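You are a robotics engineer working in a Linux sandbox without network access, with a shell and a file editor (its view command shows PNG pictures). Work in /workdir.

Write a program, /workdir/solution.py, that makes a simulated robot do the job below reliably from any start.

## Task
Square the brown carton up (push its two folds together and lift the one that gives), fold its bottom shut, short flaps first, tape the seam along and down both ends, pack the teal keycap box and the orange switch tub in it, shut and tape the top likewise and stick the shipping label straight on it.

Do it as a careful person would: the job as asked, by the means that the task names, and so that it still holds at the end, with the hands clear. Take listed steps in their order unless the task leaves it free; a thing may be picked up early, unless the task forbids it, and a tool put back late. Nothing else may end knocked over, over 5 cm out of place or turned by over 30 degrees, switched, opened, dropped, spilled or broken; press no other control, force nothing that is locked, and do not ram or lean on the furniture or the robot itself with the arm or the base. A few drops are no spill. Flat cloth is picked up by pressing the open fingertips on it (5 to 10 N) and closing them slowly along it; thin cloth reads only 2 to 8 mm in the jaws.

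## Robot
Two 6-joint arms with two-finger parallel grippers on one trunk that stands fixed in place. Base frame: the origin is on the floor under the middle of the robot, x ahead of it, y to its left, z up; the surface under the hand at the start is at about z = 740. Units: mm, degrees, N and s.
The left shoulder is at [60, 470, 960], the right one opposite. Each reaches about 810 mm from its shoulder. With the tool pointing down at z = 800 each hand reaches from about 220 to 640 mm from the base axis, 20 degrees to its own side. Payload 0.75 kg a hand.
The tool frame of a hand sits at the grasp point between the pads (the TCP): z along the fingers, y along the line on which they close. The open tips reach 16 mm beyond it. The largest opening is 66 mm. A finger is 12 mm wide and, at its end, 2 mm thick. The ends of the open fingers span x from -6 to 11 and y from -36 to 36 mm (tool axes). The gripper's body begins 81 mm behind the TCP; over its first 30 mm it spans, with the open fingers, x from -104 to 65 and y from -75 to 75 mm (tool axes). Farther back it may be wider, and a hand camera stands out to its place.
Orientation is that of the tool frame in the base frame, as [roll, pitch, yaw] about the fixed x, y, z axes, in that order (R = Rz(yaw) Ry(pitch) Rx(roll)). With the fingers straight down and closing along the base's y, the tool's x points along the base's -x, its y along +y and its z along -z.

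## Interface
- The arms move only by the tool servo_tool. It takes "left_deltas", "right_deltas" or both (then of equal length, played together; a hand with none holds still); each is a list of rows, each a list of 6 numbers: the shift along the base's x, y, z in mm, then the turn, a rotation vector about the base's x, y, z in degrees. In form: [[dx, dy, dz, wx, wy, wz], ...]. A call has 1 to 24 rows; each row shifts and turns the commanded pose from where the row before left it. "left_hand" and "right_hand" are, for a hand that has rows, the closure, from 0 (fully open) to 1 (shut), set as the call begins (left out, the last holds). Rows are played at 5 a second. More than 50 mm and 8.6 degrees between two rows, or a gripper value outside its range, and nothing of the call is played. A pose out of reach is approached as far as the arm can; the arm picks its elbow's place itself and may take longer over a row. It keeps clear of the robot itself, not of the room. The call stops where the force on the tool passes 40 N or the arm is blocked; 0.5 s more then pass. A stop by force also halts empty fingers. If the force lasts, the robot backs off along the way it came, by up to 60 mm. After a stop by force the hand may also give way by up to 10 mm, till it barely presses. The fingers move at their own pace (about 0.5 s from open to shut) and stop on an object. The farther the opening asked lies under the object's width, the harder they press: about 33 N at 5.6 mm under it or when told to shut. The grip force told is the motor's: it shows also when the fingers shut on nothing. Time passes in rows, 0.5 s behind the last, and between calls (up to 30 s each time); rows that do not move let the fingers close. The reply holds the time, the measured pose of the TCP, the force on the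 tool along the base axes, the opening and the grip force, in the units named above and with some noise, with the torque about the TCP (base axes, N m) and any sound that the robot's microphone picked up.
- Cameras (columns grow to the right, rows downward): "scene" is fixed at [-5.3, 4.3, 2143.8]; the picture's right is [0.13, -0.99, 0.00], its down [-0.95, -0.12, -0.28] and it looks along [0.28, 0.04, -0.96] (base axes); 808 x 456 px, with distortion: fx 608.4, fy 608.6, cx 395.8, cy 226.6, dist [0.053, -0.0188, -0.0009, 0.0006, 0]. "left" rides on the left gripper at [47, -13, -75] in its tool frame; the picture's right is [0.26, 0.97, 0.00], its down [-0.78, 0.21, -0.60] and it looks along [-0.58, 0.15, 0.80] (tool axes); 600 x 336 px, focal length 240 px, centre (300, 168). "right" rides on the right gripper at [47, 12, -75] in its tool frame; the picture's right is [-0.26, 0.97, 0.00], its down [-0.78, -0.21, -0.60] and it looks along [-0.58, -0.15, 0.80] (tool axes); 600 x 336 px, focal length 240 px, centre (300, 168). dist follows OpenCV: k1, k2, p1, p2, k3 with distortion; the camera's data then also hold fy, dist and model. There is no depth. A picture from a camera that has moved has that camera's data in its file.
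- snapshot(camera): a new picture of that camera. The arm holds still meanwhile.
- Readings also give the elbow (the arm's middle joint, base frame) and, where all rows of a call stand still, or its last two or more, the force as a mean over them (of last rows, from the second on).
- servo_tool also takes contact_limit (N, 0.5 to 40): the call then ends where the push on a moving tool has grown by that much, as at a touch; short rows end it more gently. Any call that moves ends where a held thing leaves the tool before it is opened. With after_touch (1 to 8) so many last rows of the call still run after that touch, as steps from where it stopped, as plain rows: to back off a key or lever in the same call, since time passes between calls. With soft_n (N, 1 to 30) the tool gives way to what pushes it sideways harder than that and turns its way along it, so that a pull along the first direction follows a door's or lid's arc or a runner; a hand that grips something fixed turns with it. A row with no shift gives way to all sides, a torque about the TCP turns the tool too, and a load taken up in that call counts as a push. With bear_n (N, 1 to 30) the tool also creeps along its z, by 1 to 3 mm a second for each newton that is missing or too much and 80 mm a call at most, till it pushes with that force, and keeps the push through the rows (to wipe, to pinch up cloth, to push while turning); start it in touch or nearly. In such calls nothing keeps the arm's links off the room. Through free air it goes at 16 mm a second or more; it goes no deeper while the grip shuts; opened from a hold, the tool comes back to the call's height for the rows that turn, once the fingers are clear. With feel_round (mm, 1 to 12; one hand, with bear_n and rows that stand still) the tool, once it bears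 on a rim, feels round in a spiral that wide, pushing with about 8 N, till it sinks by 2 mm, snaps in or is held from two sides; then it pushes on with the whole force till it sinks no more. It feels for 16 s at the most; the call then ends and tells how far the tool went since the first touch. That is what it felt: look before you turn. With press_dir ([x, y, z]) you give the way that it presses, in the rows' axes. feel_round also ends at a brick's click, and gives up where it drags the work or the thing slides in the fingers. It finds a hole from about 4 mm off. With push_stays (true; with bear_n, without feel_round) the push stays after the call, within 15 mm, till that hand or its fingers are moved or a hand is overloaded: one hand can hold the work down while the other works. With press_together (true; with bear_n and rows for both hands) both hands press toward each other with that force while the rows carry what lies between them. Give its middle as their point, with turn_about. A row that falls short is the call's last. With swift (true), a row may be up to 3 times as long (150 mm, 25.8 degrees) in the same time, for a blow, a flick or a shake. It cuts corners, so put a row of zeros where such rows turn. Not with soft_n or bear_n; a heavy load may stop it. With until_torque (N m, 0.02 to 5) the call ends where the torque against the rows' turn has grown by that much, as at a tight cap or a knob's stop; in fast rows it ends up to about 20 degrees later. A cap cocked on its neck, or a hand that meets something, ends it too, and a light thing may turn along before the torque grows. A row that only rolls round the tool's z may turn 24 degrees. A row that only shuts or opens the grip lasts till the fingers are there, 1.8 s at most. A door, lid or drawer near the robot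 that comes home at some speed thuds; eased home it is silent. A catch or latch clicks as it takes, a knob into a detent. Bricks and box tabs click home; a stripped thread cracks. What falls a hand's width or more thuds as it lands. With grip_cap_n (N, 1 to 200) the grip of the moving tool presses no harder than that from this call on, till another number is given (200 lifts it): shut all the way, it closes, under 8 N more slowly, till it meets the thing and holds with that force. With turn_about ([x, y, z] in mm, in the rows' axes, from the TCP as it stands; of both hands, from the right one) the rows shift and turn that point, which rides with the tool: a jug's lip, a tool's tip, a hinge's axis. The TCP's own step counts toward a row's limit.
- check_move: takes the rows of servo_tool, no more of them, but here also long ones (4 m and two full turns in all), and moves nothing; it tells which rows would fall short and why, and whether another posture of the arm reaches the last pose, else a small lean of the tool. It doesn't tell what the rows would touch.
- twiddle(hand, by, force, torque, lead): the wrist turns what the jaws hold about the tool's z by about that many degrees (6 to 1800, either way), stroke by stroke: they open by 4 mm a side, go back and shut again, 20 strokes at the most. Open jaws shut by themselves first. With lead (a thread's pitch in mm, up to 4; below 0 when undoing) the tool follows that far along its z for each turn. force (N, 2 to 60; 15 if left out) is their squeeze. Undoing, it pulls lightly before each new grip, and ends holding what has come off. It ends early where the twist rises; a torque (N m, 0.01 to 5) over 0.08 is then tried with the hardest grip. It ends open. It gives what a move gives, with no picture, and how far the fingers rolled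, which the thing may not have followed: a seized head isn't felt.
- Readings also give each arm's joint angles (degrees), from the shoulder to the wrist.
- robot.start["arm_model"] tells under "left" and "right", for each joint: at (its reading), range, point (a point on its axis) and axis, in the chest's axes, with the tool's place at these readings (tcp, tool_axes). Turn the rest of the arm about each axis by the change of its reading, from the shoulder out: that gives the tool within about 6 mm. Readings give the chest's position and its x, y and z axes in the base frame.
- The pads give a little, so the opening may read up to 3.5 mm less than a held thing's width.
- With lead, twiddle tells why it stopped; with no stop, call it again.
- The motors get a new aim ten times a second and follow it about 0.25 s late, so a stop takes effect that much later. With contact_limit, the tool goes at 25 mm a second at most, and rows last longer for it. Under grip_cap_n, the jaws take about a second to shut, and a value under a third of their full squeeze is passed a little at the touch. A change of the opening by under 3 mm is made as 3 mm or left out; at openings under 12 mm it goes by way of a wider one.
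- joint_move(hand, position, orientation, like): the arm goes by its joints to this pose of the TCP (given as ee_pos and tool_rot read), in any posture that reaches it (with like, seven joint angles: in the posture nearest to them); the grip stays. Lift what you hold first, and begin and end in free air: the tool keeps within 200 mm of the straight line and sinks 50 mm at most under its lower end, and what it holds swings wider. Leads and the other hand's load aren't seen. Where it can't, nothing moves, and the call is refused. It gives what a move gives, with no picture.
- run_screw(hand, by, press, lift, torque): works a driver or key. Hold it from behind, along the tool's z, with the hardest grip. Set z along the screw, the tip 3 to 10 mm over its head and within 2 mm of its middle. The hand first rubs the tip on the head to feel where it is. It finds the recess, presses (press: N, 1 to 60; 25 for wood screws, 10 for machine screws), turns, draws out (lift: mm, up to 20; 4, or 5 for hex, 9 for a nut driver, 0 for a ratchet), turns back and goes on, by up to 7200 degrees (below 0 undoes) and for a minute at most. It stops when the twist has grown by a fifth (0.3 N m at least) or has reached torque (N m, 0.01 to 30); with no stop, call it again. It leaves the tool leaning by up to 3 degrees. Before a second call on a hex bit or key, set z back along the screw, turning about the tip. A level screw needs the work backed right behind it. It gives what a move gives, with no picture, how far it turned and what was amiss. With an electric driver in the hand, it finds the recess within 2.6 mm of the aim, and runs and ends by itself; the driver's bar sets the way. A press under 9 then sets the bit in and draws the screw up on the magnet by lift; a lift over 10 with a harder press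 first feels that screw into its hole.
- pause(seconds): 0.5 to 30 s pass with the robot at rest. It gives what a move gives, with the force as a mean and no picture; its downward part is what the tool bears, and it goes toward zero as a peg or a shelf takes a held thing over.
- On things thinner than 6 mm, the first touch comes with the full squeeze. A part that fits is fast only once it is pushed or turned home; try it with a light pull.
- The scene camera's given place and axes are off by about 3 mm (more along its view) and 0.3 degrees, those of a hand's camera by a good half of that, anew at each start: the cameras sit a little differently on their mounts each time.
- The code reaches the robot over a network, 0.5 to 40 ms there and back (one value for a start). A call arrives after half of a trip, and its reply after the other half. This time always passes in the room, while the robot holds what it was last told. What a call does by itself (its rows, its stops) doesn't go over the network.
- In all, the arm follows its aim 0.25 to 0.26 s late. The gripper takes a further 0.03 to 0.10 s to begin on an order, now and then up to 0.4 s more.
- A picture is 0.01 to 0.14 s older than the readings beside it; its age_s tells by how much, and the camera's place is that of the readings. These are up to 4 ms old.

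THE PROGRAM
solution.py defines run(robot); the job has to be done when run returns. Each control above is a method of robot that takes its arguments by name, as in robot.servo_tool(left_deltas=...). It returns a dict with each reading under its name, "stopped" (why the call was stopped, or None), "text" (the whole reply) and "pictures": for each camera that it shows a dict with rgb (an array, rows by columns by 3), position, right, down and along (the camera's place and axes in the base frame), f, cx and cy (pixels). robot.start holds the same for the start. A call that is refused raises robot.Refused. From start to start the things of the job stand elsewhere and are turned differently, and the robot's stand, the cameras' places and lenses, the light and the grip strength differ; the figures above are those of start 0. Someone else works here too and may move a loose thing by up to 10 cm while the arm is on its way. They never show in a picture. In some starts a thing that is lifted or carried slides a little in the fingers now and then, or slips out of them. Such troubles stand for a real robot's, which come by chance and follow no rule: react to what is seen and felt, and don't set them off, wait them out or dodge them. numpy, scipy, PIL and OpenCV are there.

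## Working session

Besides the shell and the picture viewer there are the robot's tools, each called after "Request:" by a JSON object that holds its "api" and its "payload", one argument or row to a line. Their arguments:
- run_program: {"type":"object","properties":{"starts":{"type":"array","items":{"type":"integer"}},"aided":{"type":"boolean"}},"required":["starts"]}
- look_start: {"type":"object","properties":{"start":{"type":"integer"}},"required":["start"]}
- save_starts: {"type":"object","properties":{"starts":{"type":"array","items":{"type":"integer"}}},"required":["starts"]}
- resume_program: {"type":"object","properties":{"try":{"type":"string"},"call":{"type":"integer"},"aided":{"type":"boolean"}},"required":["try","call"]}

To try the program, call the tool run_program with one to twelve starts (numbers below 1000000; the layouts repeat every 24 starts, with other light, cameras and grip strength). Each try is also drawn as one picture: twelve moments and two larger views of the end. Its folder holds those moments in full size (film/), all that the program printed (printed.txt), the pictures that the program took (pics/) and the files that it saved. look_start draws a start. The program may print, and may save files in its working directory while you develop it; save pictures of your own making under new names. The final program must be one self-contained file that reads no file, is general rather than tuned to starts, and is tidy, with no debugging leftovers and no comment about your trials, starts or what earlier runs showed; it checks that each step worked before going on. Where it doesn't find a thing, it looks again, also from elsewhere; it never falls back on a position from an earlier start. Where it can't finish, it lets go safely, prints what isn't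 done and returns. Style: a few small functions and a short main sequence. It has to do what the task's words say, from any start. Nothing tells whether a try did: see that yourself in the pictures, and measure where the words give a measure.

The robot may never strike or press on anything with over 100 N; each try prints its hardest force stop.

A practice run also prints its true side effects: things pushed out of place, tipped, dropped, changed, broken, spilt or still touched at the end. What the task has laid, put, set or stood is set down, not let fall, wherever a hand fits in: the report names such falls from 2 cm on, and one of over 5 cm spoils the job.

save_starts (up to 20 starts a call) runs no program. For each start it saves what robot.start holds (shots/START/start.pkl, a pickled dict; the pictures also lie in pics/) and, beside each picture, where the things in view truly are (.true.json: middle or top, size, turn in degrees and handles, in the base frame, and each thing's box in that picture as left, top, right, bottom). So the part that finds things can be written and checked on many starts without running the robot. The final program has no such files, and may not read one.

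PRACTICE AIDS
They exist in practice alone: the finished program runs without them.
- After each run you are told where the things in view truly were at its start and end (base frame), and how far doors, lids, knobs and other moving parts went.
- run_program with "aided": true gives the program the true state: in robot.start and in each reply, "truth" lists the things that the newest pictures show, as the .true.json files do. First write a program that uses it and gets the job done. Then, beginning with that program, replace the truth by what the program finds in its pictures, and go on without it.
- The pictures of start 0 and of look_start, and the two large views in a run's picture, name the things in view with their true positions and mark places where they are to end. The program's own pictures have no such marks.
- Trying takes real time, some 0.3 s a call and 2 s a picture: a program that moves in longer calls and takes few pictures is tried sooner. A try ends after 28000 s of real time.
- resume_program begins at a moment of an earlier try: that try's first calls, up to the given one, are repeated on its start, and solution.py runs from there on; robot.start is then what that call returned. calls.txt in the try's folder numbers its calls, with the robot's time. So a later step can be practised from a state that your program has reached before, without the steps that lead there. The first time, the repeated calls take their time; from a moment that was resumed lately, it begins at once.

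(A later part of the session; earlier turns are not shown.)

Request:
{"api": "run_program", "payload": {
  "starts": [8,9,10,11,12,13,14,15,16,17],
  "aided": true
}}

```text
start 8: the program ran to its end; ended at 1269 s after 787 calls; force stops 0; side effects: none; picture: runs/100_start8/film.png
truly, at the start (base frame, mm): brown carton middle [399.0, 152.0, 742.0], turned 14.0 degrees; teal keycap box middle [301.0, -158.0, 756.0], turned 91.0 degrees; brown carton inside top [409.0, 113.0, 818.0], turned 14.0 degrees; orange switch tub middle [465.0, -48.0, 771.0], turned -63.0 degrees; shipping label middle [580.0, -97.0, 815.0], turned -91.0 degrees; brown carton left top flap middle [351.0, 222.0, 748.0], turned to 0.0 degrees (shut 90.0, open 0.0); brown carton left wall middle [370.0, 145.0, 748.0], turned to 2.0 degrees (shut 90.0, open 0.0); brown carton front top flap middle [380.0, 233.0, 742.0], turned to 0.0 degrees (shut 90.0, open 0.0); brown carton left bottom flap middle [389.0, 67.0, 748.0], turned to 0.0 degrees (shut 90.0, open 0.0); brown carton front bottom flap middle [419.0, 70.0, 742.0], turned to 0.0 degrees (shut 90.0, open 0.0); brown carton back top flap middle [525.0, 269.0, 751.0], turned to 0.0 degrees (shut 90.0, open 0.0); brown carton back wall middle [545.0, 187.0, 751.0], turned to 178.0 degrees (shut 90.0, open 0.0); brown carton back bottom flap middle [565.0, 106.0, 751.0], turned to 0.0 degrees (shut 90.0, open 0.0); brown carton right bottom flap middle [593.0, 117.0, 744.0], turned to -0.0 degrees (shut 90.0, open 0.0); label feeder middle [613.0, -97.0, 777.0], turned -91.0 degrees; sticker roll middle [366.0, -450.0, 752.0], turned 90.0 degrees
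truly, at the end (base frame, mm): brown carton middle [332.0, 81.0, 787.0], turned 47.0 degrees; shipping label middle [365.0, 40.0, 835.0], turned -42.0 degrees; sticker roll middle [366.0, -450.0, 752.0], turned 90.0 degrees; blue tape gun middle [554.0, 530.0, 769.0], turned 26.0 degrees; teal t-shirt middle [550.0, -705.0, 742.0], its own corners (two of the hem, then the upper outer ends) [[281.0, -536.0, 742.0], [300.0, -900.0, 743.0], [691.0, -972.0, 743.0], [662.0, -424.0, 743.0]], the middle of its top edge [774.0, -693.0, 742.0], 100% lying open; brown carton right top flap middle [437.0, 79.0, 829.0], turned to 89.9 degrees (shut 90.0, open 0.0); brown carton front top flap middle [360.0, 55.0, 833.0], turned to 90.2 degrees (shut 90.0, open 0.0); brown carton right wall middle [462.0, 107.0, 787.0], turned to 89.0 degrees (shut 90.0, open 0.0)
truly, parts that move: brown carton left top flap turns from 90 (shut) to 0 (open) degrees: 0 at the start, 0 to 106.8 on the way, 89.9 at the end; brown carton left wall turns from 90 (shut) to 0 (open) degrees: 2 at the start, 2 to 92.4 on the way, 89 at the end; brown carton front top flap turns from 90 (shut) to 0 (open) degrees: 0 at the start, -78.1 to 90.3 on the way, 90.2 at the end; brown carton left bottom flap turns from 90 (shut) to 0 (open) degrees: 0 at the start, 0 to 109.9 on the way, 89.7 at the end; brown carton front bottom flap turns from 90 (shut) to 0 (open) degrees: 0 at the start, -5.9 to 90.3 on the way, 90 at the end; brown carton back top flap turns from 90 (shut) to 0 (open) degrees: 0 at the start, -77.3 to 90.3 on the way, 90.1 at the end; brown carton back wall turns from 90 (shut) to 0 (open) degrees: 178 at the start, 87.6 to 178 on the way, 91 at the end; brown carton back bottom flap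 turns from 90 (shut) to 0 (open) degrees: 0 at the start, -0.6 to 90.3 on the way, 90 at the end

start 9: the program ran to its end; ended at 1251 s after 791 calls; force stops 1, the hardest at 40 N; side effects: none; picture: runs/100_start9/film.png
truly, at the start (base frame, mm): teal keycap box middle [364.0, -174.0, 756.0], turned 49.0 degrees; brown carton inside top [472.0, 248.0, 818.0], turned -95.0 degrees; orange switch tub middle [513.0, -202.0, 771.0], turned -179.0 degrees; shipping label middle [604.0, -105.0, 815.0], turned -90.0 degrees; brown carton right bottom flap middle [417.0, 72.0, 744.0], turned to -0.0 degrees (shut 90.0, open 0.0); brown carton back bottom flap middle [415.0, 103.0, 751.0], turned to 0.0 degrees (shut 90.0, open 0.0); brown carton front bottom flap middle [428.0, 252.0, 742.0], turned to 0.0 degrees (shut 90.0, open 0.0); brown carton left bottom flap middle [434.0, 282.0, 748.0], turned to 0.0 degrees (shut 90.0, open 0.0); brown carton back wall middle [499.0, 96.0, 751.0], turned to 178.0 degrees (shut 90.0, open 0.0); label feeder middle [637.0, -105.0, 777.0], turned -90.0 degrees; brown carton left wall middle [514.0, 275.0, 748.0], turned to 2.0 degrees (shut 90.0, open 0.0); brown carton back top flap middle [583.0, 89.0, 751.0], turned to 0.0 degrees (shut 90.0, open 0.0); brown carton front top flap middle [595.0, 238.0, 742.0], turned to 0.0 degrees (shut 90.0, open 0.0); brown carton left top flap middle [593.0, 269.0, 748.0], turned to 0.0 degrees (shut 90.0, open 0.0)
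truly, at the end (base frame, mm): brown carton middle [338.0, 92.0, 787.0], turned 44.0 degrees; shipping label middle [376.0, 54.0, 835.0], turned -46.0 degrees; sticker roll middle [416.0, -500.0, 752.0], turned 90.0 degrees; blue tape gun middle [495.0, 498.0, 769.0], turned 13.0 degrees; brown carton front top flap middle [365.0, 64.0, 833.0], turned to 90.2 degrees (shut 90.0, open 0.0); brown carton right top flap middle [443.0, 84.0, 829.0], turned to 89.9 degrees (shut 90.0, open 0.0); teal t-shirt middle [600.0, -755.0, 742.0], its own corners (two of the hem, then the upper outer ends) [[331.0, -586.0, 742.0], [350.0, -950.0, 743.0], [741.0, -1022.0, 743.0], [712.0, -474.0, 743.0]], the middle of its top edge [824.0, -743.0, 742.0], 100% lying open; brown carton right wall middle [470.0, 111.0, 787.0], turned to 88.7 degrees (shut 90.0, open 0.0)
truly, parts that move: brown carton right bottom flap turns from 90 (shut) to 0 (open) degrees: -0 at the start, -0.2 to 109.1 on the way, 89.7 at the end; brown carton back bottom flap turns from 90 (shut) to 0 (open) degrees: 0 at the start, -1.1 to 90.3 on the way, 90 at the end; brown carton front bottom flap turns from 90 (shut) to 0 (open) degrees: 0 at the start, -5.2 to 90.3 on the way, 90 at the end; brown carton left bottom flap turns from 90 (shut) to 0 (open) degrees: 0 at the start, 0 to 114.9 on the way, 89.7 at the end; brown carton back wall turns from 90 (shut) to 0 (open) degrees: 178 at the start, 87.5 to 178 on the way, 91.3 at the end; brown carton left wall turns from 90 (shut) to 0 (open) degrees: 2 at the start, 2 to 92.5 on the way, 88.7 at the end; brown carton back top flap turns from 90 (shut) to 0 (open) degrees: 0 at the start, -75.9 to 90.3 on the way, 90.1 at the end; brown carton front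 top flap turns from 90 (shut) to 0 (open) degrees: 0 at the start, -81.1 to 90.3 on the way, 90.2 at the end
a move fell short: stopped in row 1 (right hand): the force on the tool passed its limit at 40 N: trying again

start 10: the program ran to its end; ended at 892 s after 576 calls; force stops 5, the hardest at 40 N; side effects: none; picture: runs/100_start10/film.png
truly, at the start (base frame, mm): teal keycap box middle [337.0, -155.0, 756.0], turned -174.0 degrees; brown carton inside top [455.0, 277.0, 818.0], turned 8.0 degrees; orange switch tub middle [354.0, 69.0, 771.0], turned -106.0 degrees; shipping label middle [569.0, 70.0, 815.0], turned -71.0 degrees; brown carton left top flap middle [409.0, 392.0, 748.0], turned to 0.0 degrees (shut 90.0, open 0.0); brown carton front top flap middle [439.0, 400.0, 742.0], turned to 0.1 degrees (shut 90.0, open 0.0); label feeder middle [600.0, 81.0, 777.0], turned -71.0 degrees; brown carton left wall middle [420.0, 313.0, 748.0], turned to 2.0 degrees (shut 90.0, open 0.0); brown carton left bottom flap middle [431.0, 233.0, 748.0], turned to 0.0 degrees (shut 90.0, open 0.0); blue tape gun middle [467.0, 554.0, 769.0], turned 2.0 degrees; brown carton front bottom flap middle [461.0, 234.0, 742.0], turned to 0.0 degrees (shut 90.0, open 0.0); brown carton back top flap middle [587.0, 420.0, 751.0], turned to 0.0 degrees (shut 90.0, open 0.0); brown carton back wall middle [599.0, 337.0, 751.0], turned to 178.0 degrees (shut 90.0, open 0.0); brown carton back bottom flap middle [610.0, 254.0, 751.0], turned to 0.0 degrees (shut 90.0, open 0.0)
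truly, at the end (base frame, mm): brown carton middle [332.0, 87.0, 861.0], turned -133.0 degrees; teal keycap box middle [356.0, -340.0, 756.0], turned 179.0 degrees; brown carton inside top [387.0, 34.0, 901.0], turned -133.0 degrees; orange switch tub middle [529.0, -340.0, 771.0], turned -144.0 degrees; shipping label middle [582.0, 59.0, 815.0], turned -62.0 degrees; blue tape gun middle [359.0, 633.0, 769.0], turned -179.0 degrees; sticker roll middle [366.0, -450.0, 752.0], turned 90.0 degrees
truly, parts that move: brown carton left top flap turns from 90 (shut) to 0 (open) degrees: 0 at the start, 0 to 0.5 on the way, 0.2 at the end; brown carton front top flap turns from 90 (shut) to 0 (open) degrees: 0.1 at the start, -1.6 to 2.7 on the way, 0.5 at the end; brown carton left wall turns from 90 (shut) to 0 (open) degrees: 2 at the start, 2 to 91.7 on the way, 89.3 at the end; brown carton left bottom flap turns from 90 (shut) to 0 (open) degrees: 0 at the start, 0 to 110.1 on the way, 90 at the end; brown carton front bottom flap turns from 90 (shut) to 0 (open) degrees: 0 at the start, -7.2 to 90.3 on the way, 90.2 at the end; brown carton back top flap turns from 90 (shut) to 0 (open) degrees: 0 at the start, -1.3 to 2.1 on the way, 0.6 at the end; brown carton back wall turns from 90 (shut) to 0 (open) degrees: 178 at the start, 88.3 to 178 on the way, 90.7 at the end; brown carton back bottom flap turns from 90 (shut) to 0 (open) degrees: 0 at the start, -2 to 90.3 on the way, 90.3 at the end
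the keycap box is not in the fingers: trying again
a move fell short: stopped in row 5 (left hand): the force on the tool passed its limit at 40 N: trying again
a move fell short: stopped in row 3 (left hand): the force on the tool passed its limit at 40 N: trying again
a move fell short: stopped in row 12 (left hand): the held thing left the tool: trying again
a move fell short: stopped in row 3 (left hand): the force on the tool passed its limit at 40 N: trying again
a move fell short: stopped in row 3 (left hand): the force on the tool passed its limit at 40 N: trying again

start 11: the program ran to its end; ended at 1183 s after 747 calls; force stops 0; side effects: none; picture: runs/100_start11/film.png
truly, at the start (base frame, mm): teal keycap box middle [320.0, -137.0, 756.0], turned -95.0 degrees; brown carton inside top [339.0, 173.0, 818.0], turned -59.0 degrees; orange switch tub middle [428.0, -144.0, 771.0], turned 175.0 degrees; shipping label middle [555.0, -90.0, 815.0], turned -74.0 degrees; brown carton back bottom flap middle [377.0, 22.0, 751.0], turned to 0.0 degrees (shut 90.0, open 0.0); brown carton right bottom flap middle [396.0, -2.0, 744.0], turned to -0.0 degrees (shut 90.0, open 0.0); brown carton right wall middle [465.0, 38.0, 744.0], turned to 2.0 degrees (shut 90.0, open 0.0); brown carton back wall middle [449.0, 65.0, 751.0], turned to 178.0 degrees (shut 90.0, open 0.0); brown carton left wall middle [357.0, 219.0, 748.0], turned to 2.0 degrees (shut 90.0, open 0.0); label feeder middle [587.0, -81.0, 777.0], turned -74.0 degrees; brown carton left bottom flap middle [289.0, 179.0, 748.0], turned to 0.0 degrees (shut 90.0, open 0.0); brown carton left top flap middle [426.0, 260.0, 748.0], turned to 0.0 degrees (shut 90.0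, open 0.0); brown carton front bottom flap middle [301.0, 151.0, 742.0], turned to 0.0 degrees (shut 90.0, open 0.0); brown carton front top flap middle [445.0, 236.0, 742.0], turned to 0.0 degrees (shut 90.0, open 0.0); brown carton back top flap middle [521.0, 107.0, 751.0], turned to 0.0 degrees (shut 90.0, open 0.0); blue tape gun middle [443.0, 512.0, 769.0], turned 11.0 degrees
truly, at the end (base frame, mm): brown carton middle [330.0, 94.0, 787.0], turned 45.0 degrees; shipping label middle [362.0, 56.0, 835.0], turned -45.0 degrees; sticker roll middle [366.0, -500.0, 752.0], turned 90.0 degrees; blue tape gun middle [449.0, 526.0, 769.0], turned 16.0 degrees; teal t-shirt middle [550.0, -755.0, 742.0], its own corners (two of the hem, then the upper outer ends) [[281.0, -586.0, 742.0], [300.0, -950.0, 743.0], [691.0, -1022.0, 743.0], [662.0, -474.0, 743.0]], the middle of its top edge [774.0, -743.0, 742.0], 100% lying open; brown carton front top flap middle [357.0, 67.0, 833.0], turned to 90.2 degrees (shut 90.0, open 0.0); brown carton right top flap middle [434.0, 88.0, 829.0], turned to 89.9 degrees (shut 90.0, open 0.0)
truly, parts that move: brown carton back bottom flap turns from 90 (shut) to 0 (open) degrees: 0 at the start, -0.6 to 90.3 on the way, 90 at the end; brown carton right bottom flap turns from 90 (shut) to 0 (open) degrees: -0 at the start, -0 to 105.2 on the way, 89.7 at the end; brown carton right wall turns from 90 (shut) to 0 (open) degrees: 2 at the start, 2 to 91.1 on the way, 88.7 at the end; brown carton back wall turns from 90 (shut) to 0 (open) degrees: 178 at the start, 88.4 to 178 on the way, 91.3 at the end; brown carton left wall turns from 90 (shut) to 0 (open) degrees: 2 at the start, 2 to 91.6 on the way, 88.7 at the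 end; brown carton left bottom flap turns from 90 (shut) to 0 (open) degrees: 0 at the start, 0 to 111.4 on the way, 89.7 at the end; brown carton left top flap turns from 90 (shut) to 0 (open) degrees: 0 at the start, 0 to 108.9 on the way, 89.9 at the end; brown carton front bottom flap turns from 90 (shut) to 0 (open) degrees: 0 at the start, -3.5 to 90.3 on the way, 90 at the end

start 12: the program ran to its end; ended at 1194 s after 746 calls; force stops 0; side effects: none; picture: runs/100_start12/film.png
truly, at the start (base frame, mm): teal keycap box middle [316.0, -106.0, 756.0], turned 72.0 degrees; brown carton inside top [409.0, 263.0, 818.0], turned -78.0 degrees; orange switch tub middle [435.0, -69.0, 771.0], turned 76.0 degrees; shipping label middle [601.0, -49.0, 815.0], turned -109.0 degrees; brown carton right bottom flap middle [406.0, 79.0, 744.0], turned to -0.0 degrees (shut 90.0, open 0.0); brown carton back bottom flap middle [396.0, 107.0, 751.0], turned to 0.0 degrees (shut 90.0, open 0.0); label feeder middle [632.0, -60.0, 777.0], turned -109.0 degrees; brown carton left bottom flap middle [363.0, 284.0, 748.0], turned to 0.0 degrees (shut 90.0, open 0.0); brown carton back wall middle [478.0, 124.0, 751.0], turned to 178.0 degrees (shut 90.0, open 0.0); brown carton front bottom flap middle [365.0, 254.0, 742.0], turned to 0.0 degrees (shut 90.0, open 0.0); brown carton left wall middle [441.0, 301.0, 748.0], turned to 2.0 degrees (shut 90.0, open 0.0); brown carton back top flap middle [560.0, 141.0, 751.0], turned to 0.0 degrees (shut 90.0, open 0.0); brown carton left top flap middle [520.0, 317.0, 748.0], turned to 0.0 degrees (shut 90.0, open 0.0); brown carton front top flap middle [530.0, 288.0, 742.0], turned to 0.0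 degrees (shut 90.0, open 0.0); blue tape gun middle [514.0, 509.0, 769.0], turned -2.0 degrees; sticker roll middle [366.0, -450.0, 752.0], turned 90.0 degrees
truly, at the end (base frame, mm): brown carton middle [324.0, 88.0, 787.0], turned 45.0 degrees; shipping label middle [356.0, 50.0, 835.0], turned -45.0 degrees; sticker roll middle [366.0, -450.0, 752.0], turned 90.0 degrees; blue tape gun middle [535.0, 506.0, 769.0], turned -5.0 degrees; teal t-shirt middle [550.0, -705.0, 742.0], its own corners (two of the hem, then the upper outer ends) [[281.0, -536.0, 742.0], [300.0, -900.0, 743.0], [691.0, -972.0, 743.0], [662.0, -424.0, 743.0]], the middle of its top edge [774.0, -693.0, 742.0], 100% lying open; brown carton right top flap middle [429.0, 83.0, 829.0], turned to 89.9 degrees (shut 90.0, open 0.0); brown carton front top flap middle [352.0, 61.0, 833.0], turned to 90.2 degrees (shut 90.0, open 0.0); brown carton right wall middle [455.0, 111.0, 787.0], turned to 88.7 degrees (shut 90.0, open 0.0)
truly, parts that move: brown carton right bottom flap turns from 90 (shut) to 0 (open) degrees: -0 at the start, -0.1 to 100.3 on the way, 89.7 at the end; brown carton back bottom flap turns from 90 (shut) to 0 (open) degrees: 0 at the start, -0.7 to 90.3 on the way, 89.9 at the end; brown carton left bottom flap turns from 90 (shut) to 0 (open) degrees: 0 at the start, 0 to 111.3 on the way, 89.7 at the end; brown carton back wall turns from 90 (shut) to 0 (open) degrees: 178 at the start, 88.8 to 178 on the way, 91.3 at the end; brown carton front bottom flap turns from 90 (shut) to 0 (open) degrees: 0 at the start, -7.1 to 90.3 on the way, 89.9 at the end; brown carton left wall turns from 90 (shut) to 0 (open) degrees: 2 at the start, 2 to 91.2 on the way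, 88.7 at the end; brown carton back top flap turns from 90 (shut) to 0 (open) degrees: 0 at the start, -80.3 to 90.3 on the way, 90.1 at the end; brown carton left top flap turns from 90 (shut) to 0 (open) degrees: 0 at the start, 0 to 105.9 on the way, 89.9 at the end

start 13: the program ran to its end; ended at 702 s after 478 calls; force stops 1, the hardest at 40 N; side effects: none; picture: runs/100_start13/film.png
truly, at the start (base frame, mm): teal keycap box middle [337.0, -137.0, 756.0], turned -83.0 degrees; brown carton inside top [373.0, 253.0, 818.0], turned -117.0 degrees; orange switch tub middle [558.0, 171.0, 771.0], turned 93.0 degrees; shipping label middle [427.0, -118.0, 815.0], turned -75.0 degrees; brown carton back top flap middle [416.0, 64.0, 751.0], turned to 0.0 degrees (shut 90.0, open 0.0); brown carton back wall middle [341.0, 102.0, 751.0], turned to 178.0 degrees (shut 90.0, open 0.0); label feeder middle [459.0, -110.0, 777.0], turned -75.0 degrees; brown carton back bottom flap middle [266.0, 139.0, 751.0], turned to 0.0 degrees (shut 90.0, open 0.0); brown carton front top flap middle [483.0, 198.0, 742.0], turned to 0.0 degrees (shut 90.0, open 0.0); brown carton left bottom flap middle [350.0, 298.0, 748.0], turned to 0.0 degrees (shut 90.0, open 0.0); blue tape gun middle [426.0, 514.0, 769.0], turned 10.0 degrees; brown carton left wall middle [422.0, 262.0, 748.0], turned to 2.0 degrees (shut 90.0, open 0.0); brown carton front bottom flap middle [333.0, 273.0, 742.0], turned to 0.0 degrees (shut 90.0, open 0.0); brown carton left top flap middle [493.0, 227.0, 748.0], turned to 0.0 degrees (shut 90.0, open 0.0)
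truly, at the end (base frame, mm): teal keycap box middle [315.0, -341.0, 756.0], turned 0.0 degrees; brown carton inside top [277.0, 174.0, 818.0], turned -101.0 degrees; orange switch tub middle [479.0, -339.0, 771.0], turned 33.0 degrees; shipping label middle [425.0, -151.0, 815.0], turned -59.0 degrees
truly, parts that move: brown carton back top flap turns from 90 (shut) to 0 (open) degrees: 0 at the start, -1.3 to 0.5 on the way, 0 at the end; brown carton back wall turns from 90 (shut) to 0 (open) degrees: 178 at the start, 169 to 178 on the way, 178 at the end; brown carton back bottom flap turns from 90 (shut) to 0 (open) degrees: 0 at the start, -0.1 to 10.5 on the way, 0.1 at the end; brown carton front top flap turns from 90 (shut) to 0 (open) degrees: 0 at the start, 0 to 0.4 on the way, 0.4 at the end; brown carton left bottom flap turns from 90 (shut) to 0 (open) degrees: 0 at the start, -6.5 to 0.5 on the way, -0.8 at the end; brown carton left wall turns from 90 (shut) to 0 (open) degrees: 2 at the start, 2 to 11 on the way, 2 at the end; brown carton front bottom flap turns from 90 (shut) to 0 (open) degrees: 0 at the start, -0.1 to 7.6 on the way, 0.6 at the end; brown carton left top flap turns from 90 (shut) to 0 (open) degrees: 0 at the start, 0 to 0.1 on the way, 0 at the end
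the fingers slid over the folds: trying again
a move fell short: stopped in row 3 (right hand): the force on the tool passed its limit at 40 N: trying again
the carton is not to be seen as it should be: trying again

start 14: the program ran to its end; ended at 1595 s after 982 calls; force stops 0; side effects: none; picture: runs/100_start14/film.png
truly, at the start (base frame, mm): teal keycap box middle [321.0, -122.0, 756.0], turned -93.0 degrees; brown carton inside top [342.0, 279.0, 818.0], turned -74.0 degrees; orange switch tub middle [413.0, -47.0, 771.0], turned -21.0 degrees; shipping label middle [571.0, -1.0, 815.0], turned -82.0 degrees; brown carton right bottom flap middle [354.0, 95.0, 744.0], turned to -0.0 degrees (shut 90.0, open 0.0); brown carton back bottom flap middle [342.0, 122.0, 751.0], turned to 0.0 degrees (shut 90.0, open 0.0); brown carton left top flap middle [448.0, 341.0, 748.0], turned to 0.0 degrees (shut 90.0, open 0.0); brown carton left wall middle [372.0, 319.0, 748.0], turned to 2.0 degrees (shut 90.0, open 0.0); brown carton front top flap middle [461.0, 314.0, 742.0], turned to 0.0 degrees (shut 90.0, open 0.0); brown carton back wall middle [422.0, 146.0, 751.0], turned to 178.0 degrees (shut 90.0, open 0.0); brown carton left bottom flap middle [295.0, 296.0, 748.0], turned to 0.0 degrees (shut 90.0, open 0.0); brown carton front bottom flap middle [300.0, 266.0, 742.0], turned to 0.0 degrees (shut 90.0, open 0.0); label feeder middle [604.0, 3.0, 777.0], turned -82.0 degrees; brown carton back top flap middle [503.0, 170.0, 751.0], turned to 0.0 degrees (shut 90.0, open 0.0); blue tape gun middle [461.0, 559.0, 769.0], turned 19.0 degrees
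truly, at the end (base frame, mm): brown carton middle [316.0, 117.0, 787.0], turned 26.0 degrees; shipping label middle [333.0, 70.0, 835.0], turned -66.0 degrees; sticker roll middle [366.0, -450.0, 752.0], turned 90.0 degrees; blue tape gun middle [483.0, 313.0, 769.0], turned 112.0 degrees; teal t-shirt middle [550.0, -705.0, 742.0], its own corners (two of the hem, then the upper outer ends) [[281.0, -536.0, 742.0], [300.0, -900.0, 743.0], [691.0, -972.0, 743.0], [662.0, -424.0, 743.0]], the middle of its top edge [774.0, -693.0, 742.0], 100% lying open; brown carton front top flap middle [332.0, 82.0, 833.0], turned to 90.2 degrees (shut 90.0, open 0.0); brown carton right top flap middle [413.0, 77.0, 829.0], turned to 89.9 degrees (shut 90.0, open 0.0)
truly, parts that move: brown carton right bottom flap turns from 90 (shut) to 0 (open) degrees: -0 at the start, -0.1 to 110.3 on the way, 89.7 at the end; brown carton back bottom flap turns from 90 (shut) to 0 (open) degrees: 0 at the start, -0.8 to 90.3 on the way, 90 at the end; brown carton left top flap turns from 90 (shut) to 0 (open) degrees: 0 at the start, 0 to 105.2 on the way, 89.9 at the end; brown carton left wall turns from 90 (shut) to 0 (open) degrees: 2 at the start, 2 to 90.8 on the way, 88.7 at the end; brown carton front top flap turns from 90 (shut) to 0 (open) degrees: 0 at the start, -81.4 to 90.3 on the way, 90.2 at the end; brown carton back wall turns from 90 (shut) to 0 (open) degrees: 178 at the start, 89.2 to 178 on the way, 91.3 at the end; brown carton left bottom flap turns from 90 (shut) to 0 (open) degrees: 0 at the start, 0 to 110.6 on the way, 89.7 at the end; brown carton front bottom flap turns from 90 (shut) to 0 (open) degrees: 0 at the start, -6.2 to 90.3 on the way, 90 at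 the end
a move fell short: stopped in row 1 (left hand): the held thing left the tool: trying again
a move fell short: stopped in row 11 (left hand): the held thing left the tool: trying again

start 15: the program ran to its end; ended at 1229 s after 778 calls; force stops 0; side effects: none; picture: runs/100_start15/film.png
truly, at the start (base frame, mm): teal keycap box middle [335.0, -184.0, 756.0], turned 76.0 degrees; brown carton inside top [406.0, 270.0, 818.0], turned -90.0 degrees; orange switch tub middle [347.0, -42.0, 771.0], turned -75.0 degrees; shipping label middle [554.0, -105.0, 815.0], turned -90.0 degrees; brown carton right bottom flap middle [366.0, 90.0, 744.0], turned to -0.0 degrees (shut 90.0, open 0.0); brown carton back bottom flap middle [362.0, 120.0, 751.0], turned to 0.0 degrees (shut 90.0, open 0.0); blue tape gun middle [430.0, 489.0, 769.0], turned 10.0 degrees; brown carton left wall middle [446.0, 300.0, 748.0], turned to 2.0 degrees (shut 90.0, open 0.0); brown carton back wall middle [446.0, 120.0, 751.0], turned to 178.0 degrees (shut 90.0, open 0.0); brown carton left bottom flap middle [366.0, 300.0, 748.0], turned to 0.0 degrees (shut 90.0, open 0.0); brown carton left top flap middle [526.0, 300.0, 748.0], turned to 0.0 degrees (shut 90.0, open 0.0); brown carton front bottom flap middle [362.0, 270.0, 742.0], turned to 0.0 degrees (shut 90.0, open 0.0); brown carton front top flap middle [530.0, 270.0, 742.0], turned to 0.0 degrees (shut 90.0, open 0.0); label feeder middle [587.0, -105.0, 777.0], turned -90.0 degrees; brown carton back top flap middle [530.0, 120.0, 751.0], turned to 0.0 degrees (shut 90.0, open 0.0)
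truly, at the end (base frame, mm): brown carton middle [348.0, 87.0, 787.0], turned 47.0 degrees; shipping label middle [383.0, 54.0, 835.0], turned -42.0 degrees; sticker roll middle [366.0, -500.0, 752.0], turned 90.0 degrees; blue tape gun middle [441.0, 502.0, 769.0], turned 15.0 degrees; teal t-shirt middle [550.0, -755.0, 742.0], its own corners (two of the hem, then the upper outer ends) [[281.0, -586.0, 742.0], [300.0, -950.0, 743.0], [691.0, -1022.0, 743.0], [662.0, -474.0, 743.0]], the middle of its top edge [774.0, -743.0, 742.0], 100% lying open; brown carton right top flap middle [453.0, 85.0, 829.0], turned to 89.9 degrees (shut 90.0, open 0.0); brown carton front top flap middle [376.0, 61.0, 833.0], turned to 90.2 degrees (shut 90.0, open 0.0)
truly, parts that move: brown carton right bottom flap turns from 90 (shut) to 0 (open) degrees: -0 at the start, -0.2 to 106 on the way, 89.7 at the end; brown carton back bottom flap turns from 90 (shut) to 0 (open) degrees: 0 at the start, -0.8 to 90.3 on the way, 90.1 at the end; brown carton left wall turns from 90 (shut) to 0 (open) degrees: 2 at the start, 2 to 92.3 on the way, 88.7 at the end; brown carton back wall turns from 90 (shut) to 0 (open) degrees: 178 at the start, 87.7 to 178 on the way, 91.3 at the end; brown carton left bottom flap turns from 90 (shut) to 0 (open) degrees: 0 at the start, 0 to 112.4 on the way, 89.7 at the end; brown carton left top flap turns from 90 (shut) to 0 (open) degrees: 0 at the start, 0 to 105.7 on the way, 89.9 at the end; brown carton front bottom flap turns from 90 (shut) to 0 (open) degrees: 0 at the start, -4.7 to 90.3 on the way, 90 at the end; brown carton front top flap turns from 90 (shut) to 0 (open) degrees: 0 at the start, -83 to 90.3 on the way, 90.2 at the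 end

start 16: the program ran to its end; ended at 1151 s after 737 calls; force stops 0; side effects: none; picture: runs/100_start16/film.png
truly, at the start (base frame, mm): teal keycap box middle [484.0, -77.0, 756.0], turned 62.0 degrees; brown carton inside top [403.0, 291.0, 818.0], turned -98.0 degrees; orange switch tub middle [389.0, -237.0, 771.0], turned 82.0 degrees; shipping label middle [642.0, -112.0, 815.0], turned -105.0 degrees; brown carton left bottom flap middle [367.0, 327.0, 748.0], turned to 0.0 degrees (shut 90.0, open 0.0); brown carton front bottom flap middle [359.0, 298.0, 742.0], turned to 0.0 degrees (shut 90.0, open 0.0); brown carton left wall middle [447.0, 316.0, 748.0], turned to 2.0 degrees (shut 90.0, open 0.0); brown carton back bottom flap middle [338.0, 149.0, 751.0], turned to 0.0 degrees (shut 90.0, open 0.0); brown carton back wall middle [421.0, 137.0, 751.0], turned to 178.0 degrees (shut 90.0, open 0.0); brown carton left top flap middle [526.0, 304.0, 748.0], turned to 0.0 degrees (shut 90.0, open 0.0); brown carton right bottom flap middle [337.0, 119.0, 744.0], turned to -0.0 degrees (shut 90.0, open 0.0); brown carton front top flap middle [525.0, 274.0, 742.0], turned to 0.0 degrees (shut 90.0, open 0.0); brown carton right wall middle [416.0, 107.0, 744.0], turned to 2.0 degrees (shut 90.0, open 0.0); brown carton back top flap middle [504.0, 125.0, 751.0], turned to 0.0 degrees (shut 90.0, open 0.0); brown carton right top flap middle [495.0, 96.0, 744.0], turned to -0.0 degrees (shut 90.0, open 0.0); blue tape gun middle [481.0, 506.0, 769.0], turned 9.0 degrees
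truly, at the end (base frame, mm): brown carton middle [335.0, 80.0, 787.0], turned 48.0 degrees; shipping label middle [369.0, 45.0, 835.0], turned -43.0 degrees; sticker roll middle [416.0, -500.0, 752.0], turned 90.0 degrees; blue tape gun middle [494.0, 516.0, 769.0], turned 13.0 degrees; brown carton right top flap middle [439.0, 81.0, 829.0], turned to 89.9 degrees (shut 90.0, open 0.0); brown carton front top flap middle [363.0, 55.0, 833.0], turned to 90.2 degrees (shut 90.0, open 0.0); teal t-shirt middle [600.0, -754.0, 742.0], its own corners (two of the hem, then the upper outer ends) [[331.0, -586.0, 742.0], [351.0, -950.0, 743.0], [742.0, -1022.0, 743.0], [713.0, -473.0, 743.0]], the middle of its top edge [824.0, -742.0, 742.0], 100% lying open; brown carton right wall middle [464.0, 109.0, 787.0], turned to 88.9 degrees (shut 90.0, open 0.0)
truly, parts that move: brown carton left bottom flap turns from 90 (shut) to 0 (open) degrees: 0 at the start, 0 to 110.5 on the way, 89.7 at the end; brown carton front bottom flap turns from 90 (shut) to 0 (open) degrees: 0 at the start, -5.2 to 90.3 on the way, 89.9 at the end; brown carton left wall turns from 90 (shut) to 0 (open) degrees: 2 at the start, 2 to 91.7 on the way, 88.9 at the end; brown carton back bottom flap turns from 90 (shut) to 0 (open) degrees: 0 at the start, -0.6 to 90.3 on the way, 89.9 at the end; brown carton back wall turns from 90 (shut) to 0 (open) degrees: 178 at the start, 88.4 to 178 on the way, 91.1 at the end; brown carton left top flap turns from 90 (shut) to 0 (open) degrees: 0 at the start, 0 to 105.2 on the way, 89.9 at the end; brown carton right bottom flap turns from 90 (shut) to 0 (open) degrees: -0 at the start, -0 to 103.5 on the way, 89.7 at the end; brown carton front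 top flap turns from 90 (shut) to 0 (open) degrees: 0 at the start, -79.2 to 90.3 on the way, 90.2 at the end

start 17: the program ran to its end; ended at 1548 s after 931 calls; force stops 1, the hardest at 40 N; side effects: none; picture: runs/100_start17/film.png
truly, at the start (base frame, mm): teal keycap box middle [444.0, -55.0, 756.0], turned 119.0 degrees; brown carton inside top [487.0, 404.0, 818.0], turned -116.0 degrees; orange switch tub middle [290.0, 111.0, 771.0], turned 81.0 degrees; shipping label middle [597.0, 91.0, 815.0], turned -55.0 degrees; brown carton back bottom flap middle [381.0, 289.0, 751.0], turned to 0.0 degrees (shut 90.0, open 0.0); brown carton right bottom flap middle [371.0, 260.0, 744.0], turned to -0.0 degrees (shut 90.0, open 0.0); brown carton front bottom flap middle [447.0, 423.0, 742.0], turned to 0.0 degrees (shut 90.0, open 0.0); brown carton back wall middle [456.0, 252.0, 751.0], turned to 178.0 degrees (shut 90.0, open 0.0); brown carton left bottom flap middle [464.0, 449.0, 748.0], turned to 0.0 degrees (shut 90.0, open 0.0); brown carton left wall middle [536.0, 413.0, 748.0], turned to 2.0 degrees (shut 90.0, open 0.0); brown carton back top flap middle [531.0, 215.0, 751.0], turned to 0.0 degrees (shut 90.0, open 0.0); brown carton right top flap middle [514.0, 189.0, 744.0], turned to -0.0 degrees (shut 90.0, open 0.0); brown carton front top flap middle [597.0, 349.0, 742.0], turned to 0.0 degrees (shut 90.0, open 0.0); brown carton left top flap middle [607.0, 378.0, 748.0], turned to 0.0 degrees (shut 90.0, open 0.0); label feeder middle [624.0, 110.0, 777.0], turned -55.0 degrees; blue tape gun middle [526.0, 642.0, 769.0], turned 1.0 degrees
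truly, at the end (base frame, mm): brown carton middle [337.0, 86.0, 787.0], turned 46.0 degrees; shipping label middle [602.0, 104.0, 814.0], turned -53.0 degrees; brown carton right top flap middle [442.0, 82.0, 829.0], turned to 90.0 degrees (shut 90.0, open 0.0); brown carton right wall middle [468.0, 110.0, 787.0], turned to 88.7 degrees (shut 90.0, open 0.0); brown carton back top flap middle [422.0, 7.0, 833.0], turned to 90.3 degrees (shut 90.0, open 0.0); label feeder middle [638.0, 125.0, 777.0], turned -51.0 degrees; brown carton back wall middle [449.0, -19.0, 787.0], turned to 91.3 degrees (shut 90.0, open 0.0); brown carton front top flap middle [365.0, 59.0, 833.0], turned to 90.3 degrees (shut 90.0, open 0.0); brown carton left top flap middle [345.0, -15.0, 829.0], turned to 90.0 degrees (shut 90.0, open 0.0); brown carton left wall middle [319.0, -43.0, 787.0], turned to 88.7 degrees (shut 90.0, open 0.0); carton leaflet middle [822.0, 337.0, 873.0], turned -91.0 degrees
truly, parts that move: brown carton back bottom flap turns from 90 (shut) to 0 (open) degrees: 0 at the start, -0.8 to 90.3 on the way, 90 at the end; brown carton right bottom flap turns from 90 (shut) to 0 (open) degrees: -0 at the start, -0 to 108 on the way, 89.7 at the end; brown carton front bottom flap turns from 90 (shut) to 0 (open) degrees: 0 at the start, -7.3 to 90.3 on the way, 89.9 at the end; brown carton back wall turns from 90 (shut) to 0 (open) degrees: 178 at the start, 89 to 178 on the way, 91.3 at the end; brown carton left bottom flap turns from 90 (shut) to 0 (open) degrees: 0 at the start, 0 to 109.8 on the way, 89.7 at the end; brown carton left wall turns from 90 (shut) to 0 (open) degrees: 2 at the start, 2 to 91 on the way, 88.7 at the end; brown carton back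 top flap turns from 90 (shut) to 0 (open) degrees: 0 at the start, -79.2 to 90.3 on the way, 90.3 at the end; brown carton right top flap turns from 90 (shut) to 0 (open) degrees: -0 at the start, -0.1 to 106 on the way, 90 at the end
a move fell short: row 1 (row 1: the arm would meet the other arm: trying again
the label does not show in the fingers: trying again
a move fell short: stopped in row 8 (right hand): the force on the tool passed its limit at 40 N: trying again
the label does not show in the fingers: trying again
```

```bash
cd /workdir; cp -r s2 s2_100; wc -c s2/*.py; cat mk.sh; cat lg.sh
```

```text
  4950 s2/a_geom.py
  8653 s2/b_arm.py
  7744 s2/c_plan.py
  8815 s2/d_cam.py
 18238 s2/e_see.py
 34302 s2/f_job.py
 24593 s2/g_tape.py
  1265 s2/h_main.py
 11116 s2/z_dev.py
119676 total
#!/bin/bash
# mk.sh [last step | experiment file] : build a development solution.py
cd /workdir; cat s2/[a-z]_*.py > solution.py
case "$1" in [0-9]*) echo "LAST = $1" >> solution.py;; ?*) cat "$1" >> solution.py;; esac; python3 -c "import solution"
#!/bin/bash
# lg.sh RUN [start] : brief logs of a run;  V=1 verbose; FROM=regex skips up to it
for d in /workdir/runs/0$1_start${2:-*} /workdir/runs/$1_start${2:-*}; do [ -d $d ] || continue; echo "--- ${d##*/}"
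if [ -n "$V" ]; then cat $d/log.txt; else grep -v '^ ' $d/log.txt; fi | sed -n "/${FROM:-.}/,\$p" | sed -e 's/\. / /g; s/\.\]/]/g; s/  */ /g; s/\[ /[/g; s/ \]/]/g; s/ w6[56]\.[0-9]//g; s/ w0\.[0-9]//g; s/_scores:[0-9]*//; s/ margins//; s/== STAGE/==/' | cut -c1-${W:-200}; done
```

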